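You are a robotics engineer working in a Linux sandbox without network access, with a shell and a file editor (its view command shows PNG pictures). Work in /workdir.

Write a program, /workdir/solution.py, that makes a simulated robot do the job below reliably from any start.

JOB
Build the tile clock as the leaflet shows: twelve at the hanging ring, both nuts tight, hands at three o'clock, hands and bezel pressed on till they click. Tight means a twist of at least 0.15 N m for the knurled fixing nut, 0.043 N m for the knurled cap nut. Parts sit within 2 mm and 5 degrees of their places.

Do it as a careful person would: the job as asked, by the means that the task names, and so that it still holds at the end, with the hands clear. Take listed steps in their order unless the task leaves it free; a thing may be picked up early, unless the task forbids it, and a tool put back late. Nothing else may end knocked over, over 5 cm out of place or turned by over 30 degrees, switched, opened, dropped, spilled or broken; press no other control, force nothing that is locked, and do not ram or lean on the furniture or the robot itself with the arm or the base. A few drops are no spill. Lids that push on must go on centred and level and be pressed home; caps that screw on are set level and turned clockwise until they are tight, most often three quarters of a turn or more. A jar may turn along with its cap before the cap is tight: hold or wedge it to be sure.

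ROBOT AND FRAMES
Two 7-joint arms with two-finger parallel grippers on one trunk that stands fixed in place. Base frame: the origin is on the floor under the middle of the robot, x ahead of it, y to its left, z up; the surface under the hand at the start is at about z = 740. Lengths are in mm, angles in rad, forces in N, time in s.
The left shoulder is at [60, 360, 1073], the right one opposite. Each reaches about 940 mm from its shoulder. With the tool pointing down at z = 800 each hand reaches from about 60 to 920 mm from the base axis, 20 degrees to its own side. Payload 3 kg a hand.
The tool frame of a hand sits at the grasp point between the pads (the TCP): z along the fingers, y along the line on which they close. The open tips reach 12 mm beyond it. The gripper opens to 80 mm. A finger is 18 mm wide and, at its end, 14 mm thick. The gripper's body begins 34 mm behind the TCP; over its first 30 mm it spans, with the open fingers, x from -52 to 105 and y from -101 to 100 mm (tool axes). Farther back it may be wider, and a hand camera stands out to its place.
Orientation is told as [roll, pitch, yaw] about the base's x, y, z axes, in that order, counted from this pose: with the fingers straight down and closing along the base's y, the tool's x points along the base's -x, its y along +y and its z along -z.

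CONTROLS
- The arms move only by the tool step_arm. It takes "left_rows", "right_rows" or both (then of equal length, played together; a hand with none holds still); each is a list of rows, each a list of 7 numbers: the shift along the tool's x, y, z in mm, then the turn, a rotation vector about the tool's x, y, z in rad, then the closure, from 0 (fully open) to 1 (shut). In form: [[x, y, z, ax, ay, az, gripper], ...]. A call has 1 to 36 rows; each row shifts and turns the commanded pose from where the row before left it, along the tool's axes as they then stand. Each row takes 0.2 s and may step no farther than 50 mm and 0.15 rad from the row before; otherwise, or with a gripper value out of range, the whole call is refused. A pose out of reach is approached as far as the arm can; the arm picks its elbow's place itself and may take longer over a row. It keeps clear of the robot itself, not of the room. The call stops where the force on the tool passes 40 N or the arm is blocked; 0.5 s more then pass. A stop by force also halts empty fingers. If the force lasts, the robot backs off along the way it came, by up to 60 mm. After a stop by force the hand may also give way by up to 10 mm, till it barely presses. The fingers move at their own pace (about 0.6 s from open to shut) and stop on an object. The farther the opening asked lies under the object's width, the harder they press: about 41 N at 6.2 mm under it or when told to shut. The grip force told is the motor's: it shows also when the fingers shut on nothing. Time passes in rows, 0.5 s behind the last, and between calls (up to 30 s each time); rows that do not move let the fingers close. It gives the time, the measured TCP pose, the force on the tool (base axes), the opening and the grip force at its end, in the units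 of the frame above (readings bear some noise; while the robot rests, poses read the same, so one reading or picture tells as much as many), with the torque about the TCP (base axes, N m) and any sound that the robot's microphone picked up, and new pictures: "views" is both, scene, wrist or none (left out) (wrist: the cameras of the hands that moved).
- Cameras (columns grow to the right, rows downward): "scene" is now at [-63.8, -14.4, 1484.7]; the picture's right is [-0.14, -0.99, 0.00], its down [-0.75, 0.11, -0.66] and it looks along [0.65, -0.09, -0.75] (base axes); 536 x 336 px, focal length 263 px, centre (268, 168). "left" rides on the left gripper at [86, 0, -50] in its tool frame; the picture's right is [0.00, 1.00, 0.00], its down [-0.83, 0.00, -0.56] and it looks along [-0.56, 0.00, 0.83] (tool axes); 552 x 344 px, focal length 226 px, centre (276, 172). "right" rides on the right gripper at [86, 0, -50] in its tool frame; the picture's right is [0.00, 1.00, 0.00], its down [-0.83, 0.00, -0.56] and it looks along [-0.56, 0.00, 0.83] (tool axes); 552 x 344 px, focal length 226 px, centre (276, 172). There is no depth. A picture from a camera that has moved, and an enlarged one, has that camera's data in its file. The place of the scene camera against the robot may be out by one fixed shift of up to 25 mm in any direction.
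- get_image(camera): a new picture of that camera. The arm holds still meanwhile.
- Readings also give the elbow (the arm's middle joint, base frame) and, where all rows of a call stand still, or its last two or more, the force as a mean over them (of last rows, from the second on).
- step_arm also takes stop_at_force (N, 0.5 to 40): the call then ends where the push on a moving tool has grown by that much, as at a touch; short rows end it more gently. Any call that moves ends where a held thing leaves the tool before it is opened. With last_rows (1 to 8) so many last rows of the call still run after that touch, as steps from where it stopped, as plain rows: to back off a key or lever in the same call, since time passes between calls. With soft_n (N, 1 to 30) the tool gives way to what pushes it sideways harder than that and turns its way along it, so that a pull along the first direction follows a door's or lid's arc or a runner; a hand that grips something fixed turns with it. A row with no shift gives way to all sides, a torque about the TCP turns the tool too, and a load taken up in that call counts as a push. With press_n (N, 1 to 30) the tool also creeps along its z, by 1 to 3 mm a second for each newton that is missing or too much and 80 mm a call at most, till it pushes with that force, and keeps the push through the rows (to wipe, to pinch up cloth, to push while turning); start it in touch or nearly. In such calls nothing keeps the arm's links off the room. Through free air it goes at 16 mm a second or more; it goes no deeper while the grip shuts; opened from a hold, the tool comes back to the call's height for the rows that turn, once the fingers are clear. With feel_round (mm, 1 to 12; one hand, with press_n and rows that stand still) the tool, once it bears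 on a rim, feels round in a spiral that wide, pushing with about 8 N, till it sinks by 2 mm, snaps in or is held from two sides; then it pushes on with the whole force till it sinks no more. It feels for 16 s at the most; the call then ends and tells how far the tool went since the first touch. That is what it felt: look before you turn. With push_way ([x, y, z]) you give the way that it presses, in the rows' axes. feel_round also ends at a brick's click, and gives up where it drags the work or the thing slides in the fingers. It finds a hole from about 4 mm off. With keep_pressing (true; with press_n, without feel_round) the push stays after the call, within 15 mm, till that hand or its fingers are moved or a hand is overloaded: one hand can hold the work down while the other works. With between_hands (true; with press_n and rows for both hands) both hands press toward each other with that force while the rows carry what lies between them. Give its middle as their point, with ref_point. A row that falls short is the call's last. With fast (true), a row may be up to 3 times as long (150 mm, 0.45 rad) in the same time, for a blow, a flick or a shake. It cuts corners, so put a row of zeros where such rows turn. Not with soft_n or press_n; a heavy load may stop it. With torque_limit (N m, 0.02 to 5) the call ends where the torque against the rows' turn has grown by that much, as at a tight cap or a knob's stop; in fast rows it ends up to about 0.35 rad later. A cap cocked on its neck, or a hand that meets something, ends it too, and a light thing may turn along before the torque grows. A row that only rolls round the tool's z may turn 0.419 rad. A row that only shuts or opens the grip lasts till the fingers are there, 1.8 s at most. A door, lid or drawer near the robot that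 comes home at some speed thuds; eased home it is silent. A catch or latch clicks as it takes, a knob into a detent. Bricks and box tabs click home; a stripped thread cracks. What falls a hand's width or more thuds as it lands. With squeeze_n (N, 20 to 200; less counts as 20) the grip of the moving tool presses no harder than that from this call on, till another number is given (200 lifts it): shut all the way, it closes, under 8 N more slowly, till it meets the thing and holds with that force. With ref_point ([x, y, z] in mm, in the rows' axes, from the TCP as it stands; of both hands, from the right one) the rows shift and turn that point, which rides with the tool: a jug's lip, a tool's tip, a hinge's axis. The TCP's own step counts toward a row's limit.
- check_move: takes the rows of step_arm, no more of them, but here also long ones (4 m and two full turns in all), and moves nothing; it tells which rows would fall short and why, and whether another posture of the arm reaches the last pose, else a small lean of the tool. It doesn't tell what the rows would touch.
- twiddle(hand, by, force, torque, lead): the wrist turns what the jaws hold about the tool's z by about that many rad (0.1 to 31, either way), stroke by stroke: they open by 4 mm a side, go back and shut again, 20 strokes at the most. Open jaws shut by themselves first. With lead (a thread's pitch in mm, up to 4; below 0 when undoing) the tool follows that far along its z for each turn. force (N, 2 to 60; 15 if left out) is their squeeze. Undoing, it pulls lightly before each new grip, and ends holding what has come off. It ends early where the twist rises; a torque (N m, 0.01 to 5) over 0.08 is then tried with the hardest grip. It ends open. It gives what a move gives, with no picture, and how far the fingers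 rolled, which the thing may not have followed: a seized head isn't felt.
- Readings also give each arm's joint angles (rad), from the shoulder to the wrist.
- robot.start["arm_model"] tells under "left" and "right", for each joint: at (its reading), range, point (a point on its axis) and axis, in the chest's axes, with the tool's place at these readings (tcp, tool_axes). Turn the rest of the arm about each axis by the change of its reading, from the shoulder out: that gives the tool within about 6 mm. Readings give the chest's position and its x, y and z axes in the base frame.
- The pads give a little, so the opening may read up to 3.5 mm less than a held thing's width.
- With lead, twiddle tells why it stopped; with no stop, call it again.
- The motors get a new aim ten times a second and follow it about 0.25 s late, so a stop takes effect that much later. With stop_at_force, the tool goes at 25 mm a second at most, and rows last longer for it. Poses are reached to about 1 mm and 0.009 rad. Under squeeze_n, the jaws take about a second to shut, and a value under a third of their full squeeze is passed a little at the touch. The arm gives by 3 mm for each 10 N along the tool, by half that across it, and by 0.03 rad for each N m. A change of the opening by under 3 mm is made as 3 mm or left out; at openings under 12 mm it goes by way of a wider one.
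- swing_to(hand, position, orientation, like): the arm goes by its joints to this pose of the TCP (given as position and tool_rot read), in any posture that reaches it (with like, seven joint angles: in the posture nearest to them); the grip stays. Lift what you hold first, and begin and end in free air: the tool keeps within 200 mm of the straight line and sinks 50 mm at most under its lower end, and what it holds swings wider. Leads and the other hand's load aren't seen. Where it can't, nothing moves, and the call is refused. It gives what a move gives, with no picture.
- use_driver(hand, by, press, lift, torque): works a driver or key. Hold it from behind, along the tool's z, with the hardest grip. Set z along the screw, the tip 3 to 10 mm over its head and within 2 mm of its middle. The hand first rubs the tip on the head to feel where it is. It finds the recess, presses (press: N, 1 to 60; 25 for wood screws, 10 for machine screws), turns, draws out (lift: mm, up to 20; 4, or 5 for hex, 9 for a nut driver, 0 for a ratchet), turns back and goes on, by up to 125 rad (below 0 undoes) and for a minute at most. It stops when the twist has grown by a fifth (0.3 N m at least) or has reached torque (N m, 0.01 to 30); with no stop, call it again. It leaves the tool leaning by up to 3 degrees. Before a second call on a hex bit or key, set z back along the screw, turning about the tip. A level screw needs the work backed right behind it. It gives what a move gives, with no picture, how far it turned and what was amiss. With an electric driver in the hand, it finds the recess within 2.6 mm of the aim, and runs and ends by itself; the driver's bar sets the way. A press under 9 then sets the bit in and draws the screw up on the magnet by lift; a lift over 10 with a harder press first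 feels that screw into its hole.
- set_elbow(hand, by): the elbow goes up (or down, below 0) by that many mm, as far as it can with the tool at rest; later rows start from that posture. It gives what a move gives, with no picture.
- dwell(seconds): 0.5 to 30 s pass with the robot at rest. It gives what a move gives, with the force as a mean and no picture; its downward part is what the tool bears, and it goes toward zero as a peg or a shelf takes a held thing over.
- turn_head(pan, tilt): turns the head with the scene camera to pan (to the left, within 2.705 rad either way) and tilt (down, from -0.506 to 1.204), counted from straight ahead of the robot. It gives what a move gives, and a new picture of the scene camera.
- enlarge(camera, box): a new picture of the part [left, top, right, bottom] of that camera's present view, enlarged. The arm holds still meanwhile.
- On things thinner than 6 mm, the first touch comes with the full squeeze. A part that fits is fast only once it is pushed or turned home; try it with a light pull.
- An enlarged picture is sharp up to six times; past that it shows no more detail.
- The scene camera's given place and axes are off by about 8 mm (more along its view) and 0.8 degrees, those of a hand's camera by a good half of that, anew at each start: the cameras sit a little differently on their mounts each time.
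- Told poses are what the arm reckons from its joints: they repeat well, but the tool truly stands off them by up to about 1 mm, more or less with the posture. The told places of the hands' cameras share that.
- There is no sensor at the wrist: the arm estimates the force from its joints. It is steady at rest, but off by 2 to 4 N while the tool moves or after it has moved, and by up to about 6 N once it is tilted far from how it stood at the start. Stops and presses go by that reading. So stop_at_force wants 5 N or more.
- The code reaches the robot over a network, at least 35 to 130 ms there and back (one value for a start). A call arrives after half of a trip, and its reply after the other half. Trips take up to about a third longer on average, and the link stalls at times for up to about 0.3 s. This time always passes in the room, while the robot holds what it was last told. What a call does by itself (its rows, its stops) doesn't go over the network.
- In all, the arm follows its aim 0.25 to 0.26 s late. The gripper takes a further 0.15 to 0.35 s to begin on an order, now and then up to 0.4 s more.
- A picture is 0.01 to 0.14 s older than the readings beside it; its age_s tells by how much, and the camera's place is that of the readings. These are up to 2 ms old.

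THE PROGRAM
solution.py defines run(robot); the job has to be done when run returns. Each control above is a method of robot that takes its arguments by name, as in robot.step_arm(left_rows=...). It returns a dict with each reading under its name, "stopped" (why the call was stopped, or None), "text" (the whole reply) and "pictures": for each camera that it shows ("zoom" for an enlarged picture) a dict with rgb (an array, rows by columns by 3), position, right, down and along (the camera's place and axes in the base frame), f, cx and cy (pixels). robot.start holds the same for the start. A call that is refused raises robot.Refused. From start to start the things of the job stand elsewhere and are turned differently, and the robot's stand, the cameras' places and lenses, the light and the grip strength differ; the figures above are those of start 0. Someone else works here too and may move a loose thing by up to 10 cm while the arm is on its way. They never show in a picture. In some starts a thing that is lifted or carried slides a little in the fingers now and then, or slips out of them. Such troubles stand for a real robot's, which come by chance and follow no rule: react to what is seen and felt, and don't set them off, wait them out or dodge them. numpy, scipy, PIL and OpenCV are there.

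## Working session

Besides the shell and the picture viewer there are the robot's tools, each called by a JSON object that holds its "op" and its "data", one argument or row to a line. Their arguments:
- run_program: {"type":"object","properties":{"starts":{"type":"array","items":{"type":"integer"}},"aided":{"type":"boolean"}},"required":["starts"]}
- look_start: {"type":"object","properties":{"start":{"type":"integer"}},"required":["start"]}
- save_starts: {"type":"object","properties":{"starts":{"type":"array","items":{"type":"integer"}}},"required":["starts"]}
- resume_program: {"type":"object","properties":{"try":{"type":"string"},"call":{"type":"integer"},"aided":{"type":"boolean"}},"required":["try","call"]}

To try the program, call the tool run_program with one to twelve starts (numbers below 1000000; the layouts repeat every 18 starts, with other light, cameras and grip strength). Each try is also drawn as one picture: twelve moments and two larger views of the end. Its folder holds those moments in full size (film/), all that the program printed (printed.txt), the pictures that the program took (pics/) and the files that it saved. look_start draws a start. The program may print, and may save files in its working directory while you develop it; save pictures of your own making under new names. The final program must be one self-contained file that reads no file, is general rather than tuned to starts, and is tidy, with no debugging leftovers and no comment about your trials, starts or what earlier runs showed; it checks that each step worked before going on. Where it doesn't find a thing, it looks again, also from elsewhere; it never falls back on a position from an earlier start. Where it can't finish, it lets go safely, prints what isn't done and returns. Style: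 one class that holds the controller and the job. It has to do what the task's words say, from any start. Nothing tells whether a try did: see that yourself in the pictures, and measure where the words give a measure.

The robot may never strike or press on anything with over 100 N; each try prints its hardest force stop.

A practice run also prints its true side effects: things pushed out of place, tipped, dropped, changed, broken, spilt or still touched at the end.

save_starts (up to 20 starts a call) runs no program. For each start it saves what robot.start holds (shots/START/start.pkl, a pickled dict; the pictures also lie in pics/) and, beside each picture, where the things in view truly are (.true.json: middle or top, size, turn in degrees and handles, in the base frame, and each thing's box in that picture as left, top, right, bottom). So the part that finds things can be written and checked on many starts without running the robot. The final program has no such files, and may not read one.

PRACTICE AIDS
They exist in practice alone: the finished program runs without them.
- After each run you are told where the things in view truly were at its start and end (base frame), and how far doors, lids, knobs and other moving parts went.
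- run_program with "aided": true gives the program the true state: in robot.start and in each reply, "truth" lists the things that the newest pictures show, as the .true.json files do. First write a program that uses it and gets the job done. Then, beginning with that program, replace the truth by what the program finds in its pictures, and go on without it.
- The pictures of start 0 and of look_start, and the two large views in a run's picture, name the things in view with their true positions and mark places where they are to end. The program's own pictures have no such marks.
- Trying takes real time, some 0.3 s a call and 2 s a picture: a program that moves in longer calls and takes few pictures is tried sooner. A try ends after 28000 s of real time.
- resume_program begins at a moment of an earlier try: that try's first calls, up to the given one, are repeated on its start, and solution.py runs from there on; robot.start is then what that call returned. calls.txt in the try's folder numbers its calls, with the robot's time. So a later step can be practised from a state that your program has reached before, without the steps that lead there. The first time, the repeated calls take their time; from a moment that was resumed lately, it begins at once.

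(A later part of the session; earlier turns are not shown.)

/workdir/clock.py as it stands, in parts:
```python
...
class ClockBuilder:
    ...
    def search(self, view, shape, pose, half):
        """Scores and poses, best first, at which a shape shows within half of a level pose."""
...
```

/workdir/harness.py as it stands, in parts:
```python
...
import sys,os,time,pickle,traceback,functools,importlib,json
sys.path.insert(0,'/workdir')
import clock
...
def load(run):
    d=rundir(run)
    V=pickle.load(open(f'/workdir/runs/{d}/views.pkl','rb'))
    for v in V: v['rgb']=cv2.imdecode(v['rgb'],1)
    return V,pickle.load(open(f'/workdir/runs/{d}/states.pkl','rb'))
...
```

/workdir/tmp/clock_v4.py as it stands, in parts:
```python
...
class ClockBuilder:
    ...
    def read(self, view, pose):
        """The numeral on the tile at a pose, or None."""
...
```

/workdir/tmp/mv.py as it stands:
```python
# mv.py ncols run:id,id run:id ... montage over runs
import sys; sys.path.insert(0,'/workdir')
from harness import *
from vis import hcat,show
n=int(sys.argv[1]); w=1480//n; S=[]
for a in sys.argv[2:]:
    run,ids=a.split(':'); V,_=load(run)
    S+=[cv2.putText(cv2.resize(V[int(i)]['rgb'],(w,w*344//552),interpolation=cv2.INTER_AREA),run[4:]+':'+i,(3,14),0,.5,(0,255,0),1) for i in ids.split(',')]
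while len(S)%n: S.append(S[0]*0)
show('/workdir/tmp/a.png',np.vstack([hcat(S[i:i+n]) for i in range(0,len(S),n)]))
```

```bash
cd /workdir && grep -n "hour seven\|V\b" /dev/null; awk '/INJECT V /{p=1} p' runs/065_start88/log.txt | head -3 | cut -c1-150; awk '/INJECT V /{p=1} p' runs/065_start88/log.txt | grep -m3 -A1 "recognise tile" | grep -o "\[v[0-9]*\]" | head -3; python3 - <<'EOF'
import sys; sys.path.insert(0,'/workdir')
from harness import *
V,S=load('065_88'); L=open('/workdir/runs/065_start88/log.txt').read()
import re
c=int(re.search(r'#(\d+) t\d+ r\d+ . look_round V ',L[L.index('INJECT V '):])[1]); print([v['id'] for v in V if c<v['call']<c+12])
EOF
```

```text
    INJECT V (580.9 -103.4 777.5|-144.4|-0.1 -0.0)
    !! convey the held thing left the tool (injected) (580.7 -103.7 793.5|-54.2|-0.0 0.3) [0.625, 0.562, -0.159, 2.086, 0.185, 0.508, 1.274] 
V: the held thing left the tool (injected)
[v118]
[v119]
[v120]
[117, 118, 119, 120, 121, 122, 123, 124]
```

```bash
cd /workdir && python3 tmp/mv.py 3 065_72:534,535,609 065_88:117,122,124
```

```text
(no output)
```

View /workdir/tmp/a.png

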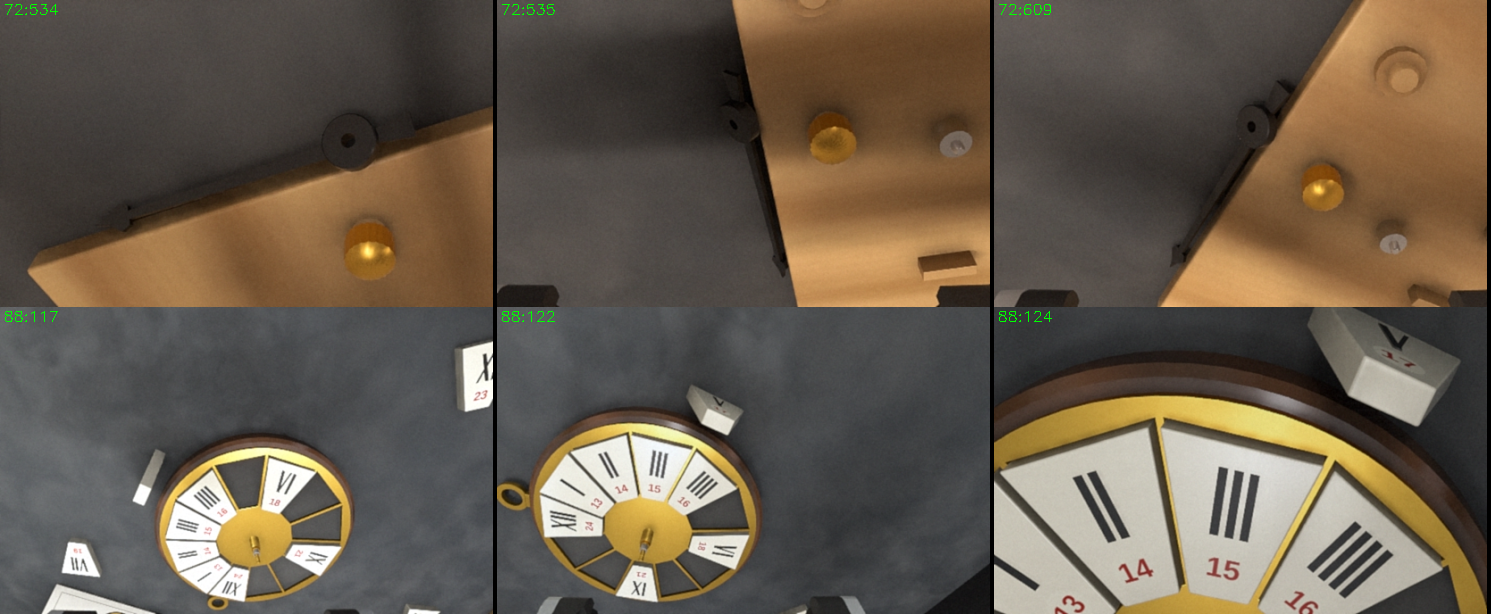

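```bash
cd /workdir && for d in runs/064_start*; do g=$(grep -A12 "pick fixing nut" $d/log.txt | grep -m1 "  held" | awk '{print $NF}'); echo "${d##*start} g$g: $(grep " twiddle " $d/log.txt | grep -v '| None |' | sed -E "s/.*'lead': ([0-9.]+).*\| (.*) \| heard [A-Za-z]+ (.*)/[\1: \2 (\3)]/" | tr '\n' ' ')" | cut -c1-420; done
```

```text
54 g33.80: [1.5: the twist at the wrist rose to the torque asked for (1.57)] [0.7: the twist at the wrist rose to the torque asked for (0.98)] 
55 g38.40: [1.5: the twist at the wrist rose to the torque asked for (1.13)] [0.7: the twist at the wrist rose to the torque asked for (0.75)] 
56 g30.70: [1.5: the twist at the wrist rose to the torque asked for (1.12)] [0.7: the twist at the wrist rose to the torque asked for (1.13)] 
57 g44.80: [1.5: the twist at the wrist rose to the torque asked for (1.12)] [0.7: the twist at the wrist rose to the torque asked for (1.10)] 
58 g43.80: [1.5: the twist at the wrist rose to the torque asked for (1.12)] [0.7: the twist at the wrist rose to the torque asked for (0.38)] 
59 g39.80: [1.5: the twist at the wrist rose to the torque asked for (1.12)] [0.7: the twist at the wrist rose to the torque asked for (0.80)] 
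66 g32.10: [1.5: the twist at the wrist rose to the torque asked for (1.13)] [0.7: the twist at the wrist rose to the torque asked for (0.38)] 
67 g25.90: [1.5: the twist at the wrist rose to the torque asked for (0.73)] [0.7: the twist at the wrist rose to the torque asked for (0.16)] 
68 g39.90: [1.5: the twist at the wrist rose to the torque asked for (1.12)] [0.7: the twist at the wrist rose to the torque asked for (0.91)] 
69 g32.80: [1.5: the twist at the wrist rose to the torque asked for (1.12)] [0.7: the twist at the wrist rose to the torque asked for (0.65)] [0.7: the twist at the wrist rose to the torque asked for (6.56)] 
70 g35.60: [1.5: the twist at the wrist rose to the torque asked for (1.13)] [0.7: the twist at the wrist rose to the torque asked for (0.75)] 
71 g32.70: [1.5: the twist at the wrist rose to the torque asked for (1.12)] [0.7: the twist at the wrist rose to the torque asked for (0.93)] 
```

```bash
cd /workdir && sed -n '/    def between(/,/    def posture(/p;/    def convey(/,/    def park(/p' clock.py; grep -h "limit at 40" runs/065*/log.txt | grep step_arm | sed -E 's/^ *#[0-9]+ //; s/\(([0-9.-]+ [0-9.-]+ [0-9.]+)[^)]*\)/\1/; s/: the force.*//' | cut -c1-120; for f in runs/065*/log.txt; do grep -B1 "step_arm {} .*limit at 40" $f | grep -v "limit at 40\|^--" | cut -c1-60; done
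```

```text
    def between(self, start, goal, step):
        """Poses from start to goal that turn the way round which the wrist allows."""
        ends = []
        for pose in (start, goal):
            yaw = self.wrist_turn(self.hand, pose) + self.bearing(self.hand, pose) - SIDE[self.hand] * np.pi / 4
            ends.append(np.r_[pose[:3, 3], yaw, untwist(inv(upright(0, 0, 0, yaw)) @ pose)[3:]])
        change = ends[1] - ends[0]
        count = int(max(norm(change[:3]) / step, norm(change[3:]) / 0.13)) + 1
        return [upright(*p[:4]) @ twist(np.r_[0, 0, 0, p[4:]]) for p in np.linspace(*ends, count + 1)[1:]]

    def play(self, steps, **options):
        rows = [[*map(float, step), self.closure[self.hand]] for step in steps]
        return self.act("step_arm", **{self.hand + "_rows": rows}, **options)["stopped"]

    def stay(self, count, **options):
        return self.play(np.zeros((count, 6)), **options)

    def move(self, *goals, step=45.0, **options):
        """Goes through the goals in straight lines; tells why it was stopped, if it was."""
        poses = [self.tool()]
        for goal in goals:
            poses += self.between(poses[-1], goal, step)
        for first in range(1, len(poses), 36):
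            way = [self.tool()] + poses[first:first + 36]
            stopped = self.play([untwist(inv(a) @ b) for a, b in zip(way, way[1:])], **options)
            if stopped:
                return stopped
        return None

    def go(self, *goals, **options):
        stopped = self.move(*goals, **options)
        if stopped or norm(self.tool()[:3, 3] - goals[-1][:3, 3]) > 20:
            raise RuntimeError(stopped or "the arm fell short")

    def off_table(self, pose):
        """A tool pose, raised if need be to where the fingertips just clear the table."""
        return at_height(pose, max(pose[2, 3], self.table + FINGERTIP + 0.8))

    def lower(self, goal, force=7):
        """Goes on gently until it is at the goal or touches something; tells how far short it ended."""
        self.move(self.off_table(goal), step=5, stop_at_force=force)
        return self.tool()[2, 3] - goal[2, 3]

    def sink(self, depth):
        """Goes straight down by as much, past light touches, until the load bears."""
        z, short = self.tool()[2, 3] - depth, np.inf
        for force in (7, 9, 9):
            before, short = short, self.lower(at_height(self.tool(), z), force)
            if short < 2.5 or before - short < 0.6:
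                return

    def rise(self):
        pose = self.tool()
        if pose[2, 3] < self.table + HOVER - 5:
            self.go(at_height(pose, self.table + HOVER), step=15)

    def settle(self, goal, point=(0, 0, 0)):
        """Nudges the tool until a point that rides with it stands where it would with the tool at the goal."""
        for tolerance in (0.35, 0.4, 0.5, 0.6, 0.7):
            error = carry(goal, point) - carry(self.tool(), point)
            off = np.abs(error) > tolerance * np.array([1, 1, 1.6])
            if not off.any():
                return
            nudge = off * np.sign(error) * np.clip(np.abs(error), 0.55, 3)
            self.play([np.r_[nudge @ self.tool()[:3, :3], 0, 0, 0]])

    def posture(self, pose):
    def convey(self, goal):
        """Carries the load to above a pose, low over whatever lies below it, so that it has not far to fall."""
        start, obstacles, body = self.tool(), self.obstacles([self.load]), THINGS[self.load].body
        droop = 25 if self.load == "bezel" else 0
        load = carry(self.held, np.vstack([body, body * [1, 1, 0] - [0, 0, droop]]))
        floor = self.table + 11 + start[2, 3] - carry(start, load)[:, 2].min()

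        def lowest(pose):
            z = self.table + 160
            while z > floor and self.clearance(at_height(pose, z - 2), self.opening(), obstacles, load) > 6:
                z -= 2
            return z

        way = [start] + self.between(start, at_height(goal, start[2, 3]), 20)
        self.go(*map(at_height, way, maximum_filter([lowest(pose) for pose in way], 3)), step=25)

    def jaws(self, opening, squeeze=200):
        self.closure[self.hand] = float(np.clip(1 - opening / 80, 0, 1))
        self.stay(2, squeeze_n=squeeze)

    def park(self):
step_arm {'press_n': 8, 'feel_round': 4} 506.9 -168.2 778.4 F [-0.3, 0.7, -3.2] w 48.80 | row 4 (right hand)
step_arm {} 526.1 -37.5 776.3 F [0.8, 0.3, -1.2] w 51.80 | row 1 (right hand)
step_arm {'press_n': 12} 568.9 -151.6 786.3 F [-0.5, -0.5, -2.0] w 9.20 | row 9 (right hand)
step_arm {'press_n': 8, 'feel_round': 3} 434.2 -84.7 781.9 F [-1.5, -0.7, -0.8] w 48.80 | row 4 (right hand)
step_arm {} 549.0 -131.8 782.7 F [0.2, 0.7, -2.6] w 24.40 | row 1 (right hand)
step_arm {'press_n': 12} 610.1 279.8 753.7 F [0.1, -1.5, 0.5] w 0.00 | row 5 (left hand)
step_arm {'press_n': 8, 'feel_round': 3} 578.2 -76.8 781.9 F [-0.5, -0.3, 1.3] w 48.60 | row 4 (right hand)
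step_arm {'press_n': 12} 629.5 259.5 753.6 F [-4.3, -0.2, 5.6] w 10.10 | row 9 (left hand)
step_arm {'press_n': 12} 634.6 279.5 757.5 F [-1.1, -1.8, 1.6] w 10.10 | row 4 (left hand)
step_arm {'stop_at_force': 9} 570.9 -158.8 776.5 F [-1.9, -1.3, 0.5] w 48.80 | row 1 (right hand)
step_arm {'stop_at_force': 7} 578.8 177.2 752.3 F [0.7, -1.3, -0.6] w 24.80 | row 4 (left hand)
step_arm {} 698.4 -120.0 776.1 F [1.2, 1.2, 0.8] w 53.80 | row 1 (right hand)
step_arm {'stop_at_force': 7} 816.2 338.5 763.7 F [-3.7, -0.5, 2.3] w 10.00 | row 17 (left hand)
step_arm {'stop_at_force': 7} 607.8 -132.1 776.3 F [0.3, -3.1, -0.3] w 48.80 | row 2 (right hand)
step_arm {'stop_at_force': 7} 594.3 -198.2 762.3 F [0.7, 1.6, 0.3] w 10.00 | row 17 (right hand)
step_arm {} 656.8 95.0 773.6 F [1.9, 0.9, 2.7] w 19.00 | row 2 (left hand)
step_arm {} 697.4 -58.9 776.6 F [0.5, 0.5, 1.8] w 53.90 | row 1 (left hand)
step_arm {'press_n': 12} 651.9 122.3 787.3 F [0.4, 1.4, 0.7] w 0.00 | row 4 (left hand)
  #408 t544 r613 R release
  settle (548.7 -131.8 782.4|5.8|0.0 0.1) err [-0.29  0.24 -
  #190 t259 r286 R release
   settle (656.6 94.3 770.7|-155.0|26.2 0.1) err [ 0.2  -0.3
  #138 t154 r175 L release
```

```bash
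cd /workdir && wc -l clock.py && diff clock.py solution.py && echo same; sed -n 1,480p clock.py
```

```text
1354 clock.py
same
"""Builds the tile clock with two arms, guided by the hand cameras. Lengths in mm, angles in rad.

Every thing has a frame: a part's lies in the middle of its underside, the case's on the dial at the
spindle with x toward the hanging ring. Things are found by fitting their known edges to pictures.
"""
from itertools import product
from types import SimpleNamespace

import cv2
import numpy as np
from numpy.linalg import inv, norm
from scipy.ndimage import gaussian_filter, map_coordinates, maximum_filter
from scipy.optimize import least_squares
from scipy.spatial import cKDTree
from scipy.spatial.transform import Rotation

HANDS = ("left", "right")
SIDE = {"left": 1.0, "right": -1.0}
OTHER = {"left": "right", "right": "left"}
FINGERS_DOWN = np.diag([-1.0, 1.0, -1.0, 1.0])
FINGERTIP = 12.0
CAMERA_MOUNT = np.array([[0, -0.8268, -0.5625, 86], [1, 0, 0, 0], [0, -0.5625, 0.8268, -50], [0, 0, 0, 1]])
GREY, BRASS, WARMTH = np.array([[[0.33, 0.34, 0.33]], [[0.6, 0.4, 0]], [[1, 0, -1]]])
COLOUR = np.eye(3)

HOUR = np.pi / 6
DIAL_HEIGHT = 24.0
SPINDLE_HEIGHT = 37.0
THREAD_HEIGHT = 20.0
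TILE_HEIGHT = 9.93
NUMERALS = ("XII", "I", "II", "III", "IIII", "V", "VI", "VII", "VIII", "IX", "X", "XI")
STEPS = ("XII", "III", "VI", "IX", "I", "II", "IIII", "V", "VII", "VIII", "X", "XI",
         "disc", "washer", "fixing nut", "bezel", "hour hand", "minute hand", "cap nut")
# For each letter: the width of its cell, and each stroke's place at the top, place at the foot and width.
LETTERS = {"I": (4.4, [(0, 0, 2.5)]),
           "V": (11.0, [(-3.6, 0, 2.5), (3.8, 0, 1.4)]),
           "X": (11.0, [(-3.6, 3.6, 2.5), (3.8, -3.8, 1.4)])}


# -------------------------------------------------------------------- frames

def frame(x=0.0, y=0.0, z=0.0, yaw=0.0):
    c, s = np.cos(yaw), np.sin(yaw)
    return np.array([[c, -s, 0, x], [s, c, 0, y], [0, 0, 1, z], [0, 0, 0, 1]], float)


def twist(six):
    """The frame for a shift and a rotation vector."""
    pose = frame(*six[:3])
    pose[:3, :3] = Rotation.from_rotvec(six[3:]).as_matrix()
    return pose


def untwist(pose):
    return np.r_[pose[:3, 3], Rotation.from_matrix(pose[:3, :3]).as_rotvec()]


def carry(pose, points):
    return np.asarray(points, float) @ pose[:3, :3].T + pose[:3, 3]


def wrap(angle):
    return (angle + np.pi) % (2 * np.pi) - np.pi


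def heading(pose):
    return np.arctan2(-pose[0, 1], pose[1, 1])


def turns(count):
    return np.arange(count) * 2 * np.pi / count


def upright(x, y, z, yaw=0.0, lean=0.0):
    """A tool pose; a positive lean points the fingers away from the camera's side."""
    return frame(x, y, z, yaw) @ FINGERS_DOWN @ twist([0, 0, 0, 0, -lean, 0])


def at_height(pose, z):
    return frame(z=z - pose[2, 3]) @ pose


def level(pose):
    return frame(*pose[:3, 3], heading(pose))


def tilt(pose):
    return np.arccos(min(abs(pose[2, 2]), 1))


def resting(name, pose):
    """A measured pose without any slant that is too slight to count."""
    _, roll, pitch = Rotation.from_matrix(pose[:3, :3]).as_euler("ZXY")
    roll, pitch = roll * (abs(roll) > 0.05), pitch * (abs(pitch) > (0.15 if name in NUMERALS else 0.05))
    return level(pose) @ twist([0, 0, 0, roll, 0, 0]) @ twist([0, 0, 0, 0, pitch, 0])


def apart(a, b):
    return norm(a[:2, 3] - b[:2, 3])


def surest(fits, margin=0.0):
    """Of some fits, each a share of agreeing edges and a pose, the first that is within a margin of the best."""
    fits = list(fits)
    best = max(share for share, _ in fits)
    return next(fit for fit in fits if fit[0] >= best - margin)


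def grid(xs, ys, zs):
    return np.array(list(product(xs, ys, zs)), float)


# -------------------------------------------------------------------- shapes

def line_edges(a, b, z, spacing, drop=0.0):
    """Edges are rows of point, normal toward the darker side, tangent and depth of the wall below."""
    a, b = np.asarray(a, float), np.asarray(b, float)
    length = norm(b - a)
    dx, dy = (b - a) / length
    inset = min(2 / length, 0.35)
    along = np.linspace(inset, 1 - inset, max(2, int(length / spacing)))
    return np.array([[*(a + t * (b - a)), z, dy, -dx, 0, dx, dy, 0, drop] for t in along])


def polygon_edges(corners, z, spacing, drop=0.0):
    """An anticlockwise polygon is bright inside, a clockwise one dark."""
    return np.vstack([line_edges(a, b, z, spacing, drop) for a, b in zip(corners, np.roll(corners, -1, 0))])


def circle_edges(radius, z, drop=0.0, count=48, sign=1):
    c, s, o = np.cos(turns(count)), np.sin(turns(count)), np.zeros(count)
    return np.c_[radius * c, radius * s, o + z, sign * c, sign * s, o, -s, c, o, o + drop]


def moved(pose, edges):
    turn = pose[:3, :3].T
    return np.c_[carry(pose, edges[:, :3]), edges[:, 3:6] @ turn, edges[:, 6:9] @ turn, edges[:, 9]]


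def wedge(inner, outer, gap):
    """Corners of one hour's sector between two distances from the spindle, a gap short of its borders."""
    near, far = np.array([inner, outer]) * np.tan(HOUR / 2) - gap / np.cos(HOUR / 2)
    return np.array([[inner, -near], [outer, -far], [outer, far], [inner, near]]) - [65, 0]


def strokes(numeral):
    """The raised strokes of a numeral as clockwise polygons."""
    left = sum(LETTERS[letter][0] for letter in numeral) / 2
    for letter in numeral:
        cell, bars = LETTERS[letter]
        for top, foot, width in bars:
            top, foot, half = left - cell / 2 - top, left - cell / 2 - foot, width / 2
            yield np.array([[-3, foot + half], [18, top + half], [18, top - half], [-3, foot - half]], np.float32)
        left -= cell


def inked(numeral, points):
    return np.any([[cv2.pointPolygonTest(stroke, point, True) > -0.1 for point in points[:, :2].tolist()]
                   for stroke in strokes(numeral)], axis=0)


def numeral_edges(numeral):
    edges = np.vstack([polygon_edges(stroke, TILE_HEIGHT, 3.5, -0.55) for stroke in strokes(numeral)])
    return edges[~inked(numeral, edges[:, :2] - 1.2 * edges[:, 3:5])]


def pointer_edges(bore, *half_outline):
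    """The edges of a clock hand from the radius of its bore and one side of its blade, tail first."""
    side = np.array(half_outline, float)
    blade = polygon_edges(np.vstack([side * [1, -1], side[-2::-1]]), 1.5, 2.5, 1.5)
    hub = circle_edges(7.5, 5, 5)
    return [blade[np.abs(blade[:, 0]) > 12], hub[np.abs(hub[:, 1]) > 3], circle_edges(bore, 5, 0, 20, -1)]


def thing(edges, colour, yaws, body=None, grain=3.0, **more):
    """How a thing looks, the turns in which it is sought, and the points of its body that the hands must miss."""
    return SimpleNamespace(edges=edges, colour=colour, yaws=np.array(yaws, float), round=len(yaws) == 1,
                           body=edges[:, :3] if body is None else body, grain=grain, **more)


def tile(hour):
    numeral = numeral_edges(NUMERALS[hour])
    return thing(np.vstack([TILE_FACE, polygon_edges(TILE, TILE_HEIGHT, 3, TILE_HEIGHT), numeral]), GREY, turns(36),
                 np.vstack([TILE_FACE[:, :3], grid((-12, 0, 12), (-5, 5), (TILE_HEIGHT,))]), marks=numeral,
                 handles=[(x, y, TILE_HEIGHT) for x, y in ((3, 0), (16, 10), (16, -10), (-14, 0))],
                 ink=inked(NUMERALS[hour], FACE_POINTS), rise=10, top=TILE_HEIGHT,
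                 seat=frame(yaw=-hour * HOUR) @ frame(65, 0, -4), entry=4, catch=0, drop=1.7, width=50,
                 grips=[upright(0, aside, FINGERTIP + tips, yaw)
                        for aside, tips in ((0, 5), (3.5, 5), (-3.5, 5), (7, 5), (-7, 5), (0, 7.3))
                        for yaw in (-np.pi / 2, np.pi / 2)])


def spindle_part(edges, rest, seat, catch, width, top, tips, hour=None, **more):
    """A part that rests on the board and goes over the spindle, where it catches some way above its seat.

    tips is the fingertips' height over its underside.
    """
    mouth = THREAD_HEIGHT if seat < THREAD_HEIGHT else SPINDLE_HEIGHT
    return thing(np.vstack(edges), COLOUR, [0] if hour is None else turns(90), grain=1.2, rest=frame(*rest),
                 seat=frame(z=seat, yaw=-(hour or 0) * HOUR), entry=mouth - seat, catch=catch,
                 drop=catch + 1.7 if catch else 6, width=width, rise=16, top=top, handles=[(0, 0, top)],
                 grips=[upright(0, 0, FINGERTIP + tips, yaw) for yaw in turns(12 if hour is None else 2)], **more)


def tint(radius, z, least, most):
    """A circle on a part's top, and the range of its colour from blue (-1) to brass (1)."""
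    return SimpleNamespace(points=circle_edges(radius, z)[:, :3], least=least, most=most)


TILE = wedge(40.15, 89.83, 1.75)
TILE_FACE = polygon_edges(TILE, TILE_HEIGHT, 3)
FACE_POINTS = grid(np.arange(-2, 17, 0.5), np.arange(-13, 13.1, 0.5), (TILE_HEIGHT + 0.3,))
POCKET = moved(frame(65), polygon_edges(wedge(39.2, 90.6, 1.0)[::-1], 0, 5))
POCKET[POCKET[:, 0] < 39.3, 2] = -0.3
RIM = circle_edges(99.35, 0.2, 0, 96)
RING = moved(frame(124.35, 0, -12.9), np.vstack([circle_edges(13.65, 0, 0, 24)[np.r_[:9, 16:24]],
                                                 circle_edges(8.6, 0, 0, 16, -1)]))
BEZEL_PIECES = [carry(frame(yaw=yaw), grid((84, 105), (-10, 10), (-3, 18))) for yaw in turns(36)]
SLOPE = np.array([[1, 0, 0.55, -5], [0, 1, 0, 0], [0, 0, 1, 0], [0, 0, 0, 1]])
THINGS = {
    "tile": thing(TILE_FACE, GREY, turns(36)),
    **{numeral: tile(hour) for hour, numeral in enumerate(NUMERALS)},
    "disc": spindle_part([circle_edges(29, 2.3, 2.3, 72), circle_edges(5.4, 8, 0, 16, -1)],
                         (7.4, 62.1, 16), 0, 0, 24, 8, 3.2, tint=tint(20, 2.3, -1, 0)),
    "washer": spindle_part([circle_edges(11, 3), circle_edges(5.4, 3, 0, 24, -1)],
                           (0, 0, 17), 8, 0, 22, 3, -0.5, tint=tint(8.2, 3, -0.13, 0.22)),
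    "fixing nut": spindle_part([circle_edges(11.7, 7), circle_edges(5, 7, 0, 24, -1)],
                               (48, 0.2, 14), 11, 9, 24, 7, 1.0, tint=tint(8.5, 7, 0.2, 1),
                               thread=SimpleNamespace(pitch=1.5, squeeze=20, torque=0.15, last_squeeze=40)),
    "hour hand": spindle_part(pointer_edges(2.9, (-16.7, 4.3), (-7.5, 2.6), (8, 2.3), (39.6, 1.7), (39.7, 4.8), (44.7, 6.5),
                                            (50.4, 2.3), (58.4, 0)), (83.6, 76.4, 18), 20, 1, 15, 5, 0.7, hour=3),
    "minute hand": spindle_part(pointer_edges(2, (-16.9, 3.5), (-7.5, 2.2), (8, 1.9), (70.1, 1.2), (70.2, 3), (73.3, 4),
                                              (77.7, 1.5), (83, 0)), (103.9, 38.5, 18), 25, 1, 15, 5, 0.7, hour=0),
    "cap nut": spindle_part([circle_edges(6.8, 9.6, 9)], (94, 0.4, 13.5), 30, 4.3, 14, 12, 2.5, tint=tint(4, 11, 0.2, 1),
                            thread=SimpleNamespace(pitch=0.7, squeeze=15, torque=0.06, last_squeeze=24)),
    "bezel": thing(np.vstack([circle_edges(85.9, 10.7, 0, 144, -1), circle_edges(101.7, 14.7, 0, 72)]), WARMTH, [0],
                   np.vstack([circle_edges(r, z, 0, 72)[:, :3] for r, z in ((87, 14), (95, 17), (104, 14))]),
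                   seat=frame(z=-4), entry=12, catch=1.2, drop=8.5, width=18, rise=14, top=17, handles=[(-95, 0, 17)],
                   grips=[frame(yaw=place) @ upright(95, 0, FINGERTIP + 4.5, yaw)
                          for place in turns(18) for yaw in (-np.pi / 2, np.pi / 2)]),
    "case": thing(RIM, BRASS, [0],
                  np.vstack([circle_edges(107, -4, 0, 96), RING, *[circle_edges(r, 0, 0, r // 2) for r in range(20, 101, 16)],
                             *[circle_edges(r, z, 0, 8) for r, z in ((5, 8), (5, 16), (3, 25), (2, SPINDLE_HEIGHT))]])[:, :3],
                  handles=[(0, 0, 31)]),
    "board": thing(polygon_edges([(-27.5, -21.3), (195, -21.3), (195, 101.8), (-27.5, 101.8)], 10, 5),
                   np.array([[1.0, 0, 0]]), np.linspace(-1.4, 1.4, 57), handles=[(58, 36, 10)]),
    "leaflet": thing(line_edges((0, 216), (0, -216), 0, 8), GREY, np.linspace(-0.4, 0.4, 41),
                     carry(SLOPE, grid((0,), np.linspace(-221, 221, 31), np.arange(0, 270, 12))),
                     zone=(frame(850, -50), (170, 150))),
    "wall": thing(line_edges((0, 200), (0, -200), 0, 8), GREY, np.linspace(-0.4, 0.4, 21),
                  grid((-5,), np.arange(-400, 401, 25), np.arange(20, 400, 40)), 6,
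                  zone=(frame(600, 560, 0, np.pi / 2), (170, 0))),
}
ON_BOARD = [name for name in STEPS if hasattr(THINGS[name], "rest")]
POINTERS = ("hour hand", "minute hand")
PEGS = [carry(THINGS[name].rest, circle_edges(7, 0, 0, 8)[:, :3]) for name in ON_BOARD] + [
    carry(THINGS[name].rest, grid((x,), (-9, 0, 9), (0,))) for name, x in zip(POINTERS, (39, 57))]
THINGS["board"].body = np.vstack([THINGS["board"].body, grid(range(-12, 190, 16), range(-6, 100, 16), (10,)), *PEGS])


def hand_boxes(opening):
    """Half of the hand, on the side of its positive y, as the low and high corners of a few boxes."""
    half = opening / 2
    return np.array([[(-9, half, -10), (9, half + 14, FINGERTIP)], [(-11, half, -22), (11, half + 28, -10)],
                     [(-14, half, -34), (14, half + 60, -22)], [(-31, 0, -108), (31, 103, -34)],
                     [(-53, 0, -108), (0, 26, -34)], [(30, 0, -100), (112, 20, -40)], [(-80, 0, -260), (80, 80, -108)]])


# Heights of the tool over the table: for carrying and close looks, and for looking over the whole table.
HOVER, OVERVIEW = 100.0, 340.0
ATTEMPTS = 10
PARKED = {"left": upright(420, 340, 1080), "right": upright(420, -500, 1080)}
STATIONS = (("left", 660, 230), ("left", 400, 230), ("right", 660, -280), ("right", 400, -280),
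            ("right", 520, -480), ("right", 560, -60), ("left", 300, 60), ("left", 540, 300))
# Views of the dial for calibrating a camera: turn, lean, and how far the camera stands back and above.
CALIBRATION = ((0, 0, 130, 200), (-1.9, 0, 120, 180), (1.2, 0, 120, 180),
               (1.2, 0.5, 180, 160), (0, -0.3, 60, 170), (0, 0, 110, 125))


class ClockBuilder:
    """A step that goes wrong raises RuntimeError; the part is then sought afresh and the step is tried again."""

    def __init__(self, robot):
        self.robot = robot
        self.now = robot.start
        self.lens = {hand: robot.start["pictures"][hand] for hand in HANDS}
        self.mount = {hand: CAMERA_MOUNT for hand in HANDS}
        self.closure = {hand: 0.0 for hand in HANDS}
        self.hand = "left"
        self.heights = {hand: 740.0 for hand in HANDS}
        self.surveyed = False
        self.snapped = False  # whether the part in work has been heard to snap home
        self.places = {}  # where each loose thing was last seen
        self.fitted = {}  # the parts that are in the clock, in the case's frame
        self.load = None  # the name of the part in the working hand
        self.held = None  # that part's pose in the tool's frame
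        self.attempt = 0  # how often the step in work has gone wrong
        self.balked = []  # tool poses at which the part in work could not be gripped

    # ---------------------------------------------------------------- the arms

    def act(self, control, **args):
        reply = getattr(self.robot, control)(**args)
        if "left_position" in reply:
            self.now = reply
        self.snapped |= any(word in str(reply.get("heard")) for word in ("snap", "click"))
        return reply

    def tool(self):
        pose = frame(*self.now[self.hand + "_position"])
        pose[:3, :3] = Rotation.from_euler("xyz", self.now[self.hand + "_tool_rot"]).as_matrix()
        return pose @ FINGERS_DOWN

    @property
    def table(self):
        """The table's height as the working arm reckons it."""
        return self.heights[self.hand]

    def opening(self):
        return self.now[self.hand + "_gripper_width"]

    @staticmethod
    def shoulder(hand):
        return np.array([60.0, 360.0 * SIDE[hand], 1073.0])

    def bearing(self, hand, pose):
        dx, dy = pose[:2, 3] - self.shoulder(hand)[:2]
        return np.arctan2(dy, dx)

    def wrist_turn(self, hand, pose):
        """How far the last joint stands from the middle of its range."""
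        return wrap(heading(pose) - self.bearing(hand, pose) + SIDE[hand] * np.pi / 4)

    def reach(self, hand, pose):
        """How much farther the arm could stretch; the wrist joint sits on a circle behind the tool."""
        axis = pose[:3, 2]
        way = self.shoulder(hand) - pose[:3, 3] + 220 * axis
        along = way @ axis
        return 706 - np.hypot(along, norm(way - along * axis) - 88)

    def everything(self):
        return {**self.places, **{name: self.places["case"] @ pose for name, pose in self.fitted.items()}}

    def obstacles(self, without=(), above=0.0):
        points = np.vstack([[[0, 0, 3000]]] + [carry(pose, THINGS[name].body)
                                               for name, pose in self.everything().items() if name not in without])
        return points[points[:, 2] > above]

    @staticmethod
    def clearance(pose, opening, obstacles, load=None):
        """The least distance of some points from the hand and from the box round a load's points."""
        points = carry(inv(pose), obstacles)
        mirrored = np.c_[points[:, 0], np.abs(points[:, 1]), points[:, 2]]
        gaps = [np.maximum(low - mirrored, mirrored - high) for low, high in hand_boxes(opening)]
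        if load is not None:
            gaps.append(np.maximum(load.min(0) - points, points - load.max(0)))
        return norm(np.maximum(gaps, 0), axis=2).min()

    def grounded(self, pose, opening):
        """Whether the hand would run into the table; its fingertips may just meet it."""
        upward = pose[2, :3] * [1, -np.sign(pose[2, 1]), 1]
        heights = pose[2, 3] - self.table + (hand_boxes(opening) * upward).min(1).sum(1)
        return heights[0] < -3 or heights[1:].min() < 4

    def strain(self, hand, pose, opening, obstacles):
        """Small for a comfortable pose; infinite for one out of reach or too close to something."""
        reach, wrist = self.reach(hand, pose), 2.75 - abs(self.wrist_turn(hand, pose))
        if reach <= 0 or wrist <= 0 or self.grounded(pose, opening) or apart(pose, PARKED[OTHER[hand]]) < 240:
            return np.inf
        room = self.clearance(pose, opening, obstacles) - 1.5
        if room <= 0:
            return np.inf
        balked = sum(apart(pose, other) < 8 and abs(np.sin(heading(pose) - heading(other))) < 0.6 for other in self.balked)
        return 30 / (reach + 5) + max(reach - 320, 0) / 40 + 0.5 / (wrist + 0.1) + 5 / (room + 1) + 4 * balked

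    def between(self, start, goal, step):
        """Poses from start to goal that turn the way round which the wrist allows."""
        ends = []
        for pose in (start, goal):
            yaw = self.wrist_turn(self.hand, pose) + self.bearing(self.hand, pose) - SIDE[self.hand] * np.pi / 4
            ends.append(np.r_[pose[:3, 3], yaw, untwist(inv(upright(0, 0, 0, yaw)) @ pose)[3:]])
        change = ends[1] - ends[0]
        count = int(max(norm(change[:3]) / step, norm(change[3:]) / 0.13)) + 1
        return [upright(*p[:4]) @ twist(np.r_[0, 0, 0, p[4:]]) for p in np.linspace(*ends, count + 1)[1:]]

    def play(self, steps, **options):
        rows = [[*map(float, step), self.closure[self.hand]] for step in steps]
        return self.act("step_arm", **{self.hand + "_rows": rows}, **options)["stopped"]

    def stay(self, count, **options):
        return self.play(np.zeros((count, 6)), **options)

    def move(self, *goals, step=45.0, **options):
        """Goes through the goals in straight lines; tells why it was stopped, if it was."""
        poses = [self.tool()]
        for goal in goals:
            poses += self.between(poses[-1], goal, step)
        for first in range(1, len(poses), 36):
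            way = [self.tool()] + poses[first:first + 36]
            stopped = self.play([untwist(inv(a) @ b) for a, b in zip(way, way[1:])], **options)
            if stopped:
                return stopped
        return None

    def go(self, *goals, **options):
        stopped = self.move(*goals, **options)
        if stopped or norm(self.tool()[:3, 3] - goals[-1][:3, 3]) > 20:
            raise RuntimeError(stopped or "the arm fell short")

    def off_table(self, pose):
        """A tool pose, raised if need be to where the fingertips just clear the table."""
        return at_height(pose, max(pose[2, 3], self.table + FINGERTIP + 0.8))

    def lower(self, goal, force=7):
        """Goes on gently until it is at the goal or touches something; tells how far short it ended."""
        self.move(self.off_table(goal), step=5, stop_at_force=force)
        return self.tool()[2, 3] - goal[2, 3]

    def sink(self, depth):
        """Goes straight down by as much, past light touches, until the load bears."""
        z, short = self.tool()[2, 3] - depth, np.inf
        for force in (7, 9, 9):
            before, short = short, self.lower(at_height(self.tool(), z), force)
            if short < 2.5 or before - short < 0.6:
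                return

    def rise(self):
        pose = self.tool()
        if pose[2, 3] < self.table + HOVER - 5:
            self.go(at_height(pose, self.table + HOVER), step=15)

    def settle(self, goal, point=(0, 0, 0)):
        """Nudges the tool until a point that rides with it stands where it would with the tool at the goal."""
        for tolerance in (0.35, 0.4, 0.5, 0.6, 0.7):
            error = carry(goal, point) - carry(self.tool(), point)
            off = np.abs(error) > tolerance * np.array([1, 1, 1.6])
            if not off.any():
                return
            nudge = off * np.sign(error) * np.clip(np.abs(error), 0.55, 3)
            self.play([np.r_[nudge @ self.tool()[:3, :3], 0, 0, 0]])

    def posture(self, pose):
        """Joint angles for a tool pose with the elbow straight up, where it keeps clear of the wall."""
        upper, fore, axis = np.hypot(316, 82.5), np.hypot(384, 82.5), pose[:3, 2]
        bearing = self.bearing(self.hand, pose @ frame(z=-207))
        outward = np.array([np.cos(bearing), np.sin(bearing), 0])
        pitch = np.arctan2(-axis @ outward, -axis[2])
        wrist = pose[:3, 3] - 207 * axis - self.shoulder(self.hand)
        out, up = wrist @ outward - 88 * np.cos(pitch), wrist[2] + 88 * np.sin(pitch)
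        span = min(np.hypot(out, up), upper + fore - 1)
        shoulder = np.arctan2(out, up) - np.arccos((upper ** 2 + span ** 2 - fore ** 2) / (2 * upper * span)) - 0.255
        elbow = np.arccos((span ** 2 - upper ** 2 - fore ** 2) / (2 * upper * fore)) + 0.467
        return [-SIDE[self.hand] * bearing, shoulder, 0, elbow, 0, np.pi - shoulder - elbow + pitch,
                SIDE[self.hand] * self.wrist_turn(self.hand, pose) - np.pi / 4]

    def swing(self, pose):
        stopped = self.act("swing_to", hand=self.hand, position=pose[:3, 3].tolist(), like=self.posture(pose),
                           orientation=Rotation.from_matrix((pose @ FINGERS_DOWN)[:3, :3]).as_euler("xyz").tolist())["stopped"]
        if stopped:
            raise RuntimeError(stopped)

    def travel(self, goal):
        """Takes the empty hand over to a pose, in short swings, at the lowest height that clears everything."""
        obstacles = self.obstacles()
        sag = min(70 * self.now[self.hand + "_joint angles"][2] ** 2, 80)  # while a swivelled elbow comes upright
        for height in self.table + HOVER + sag + np.array([0, 30, 60, 100, 160, 240]):
            start, end = (at_height(pose, max(height, pose[2, 3])) for pose in (self.tool(), goal))
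            way = self.between(start, end, 25)
            if all(self.clearance(pose, self.opening(), obstacles) > 6 for pose in way):
                break
        if start[2, 3] > self.tool()[2, 3] + 5:
            self.go(start, step=15)
        for leg in np.array_split(way, norm(end[:3, 3] - start[:3, 3]) // 180 + 1):
            self.swing(leg[-1])
        if end[2, 3] > goal[2, 3] + 5:
            self.go(goal)

    def convey(self, goal):
        """Carries the load to above a pose, low over whatever lies below it, so that it has not far to fall."""
        start, obstacles, body = self.tool(), self.obstacles([self.load]), THINGS[self.load].body
```

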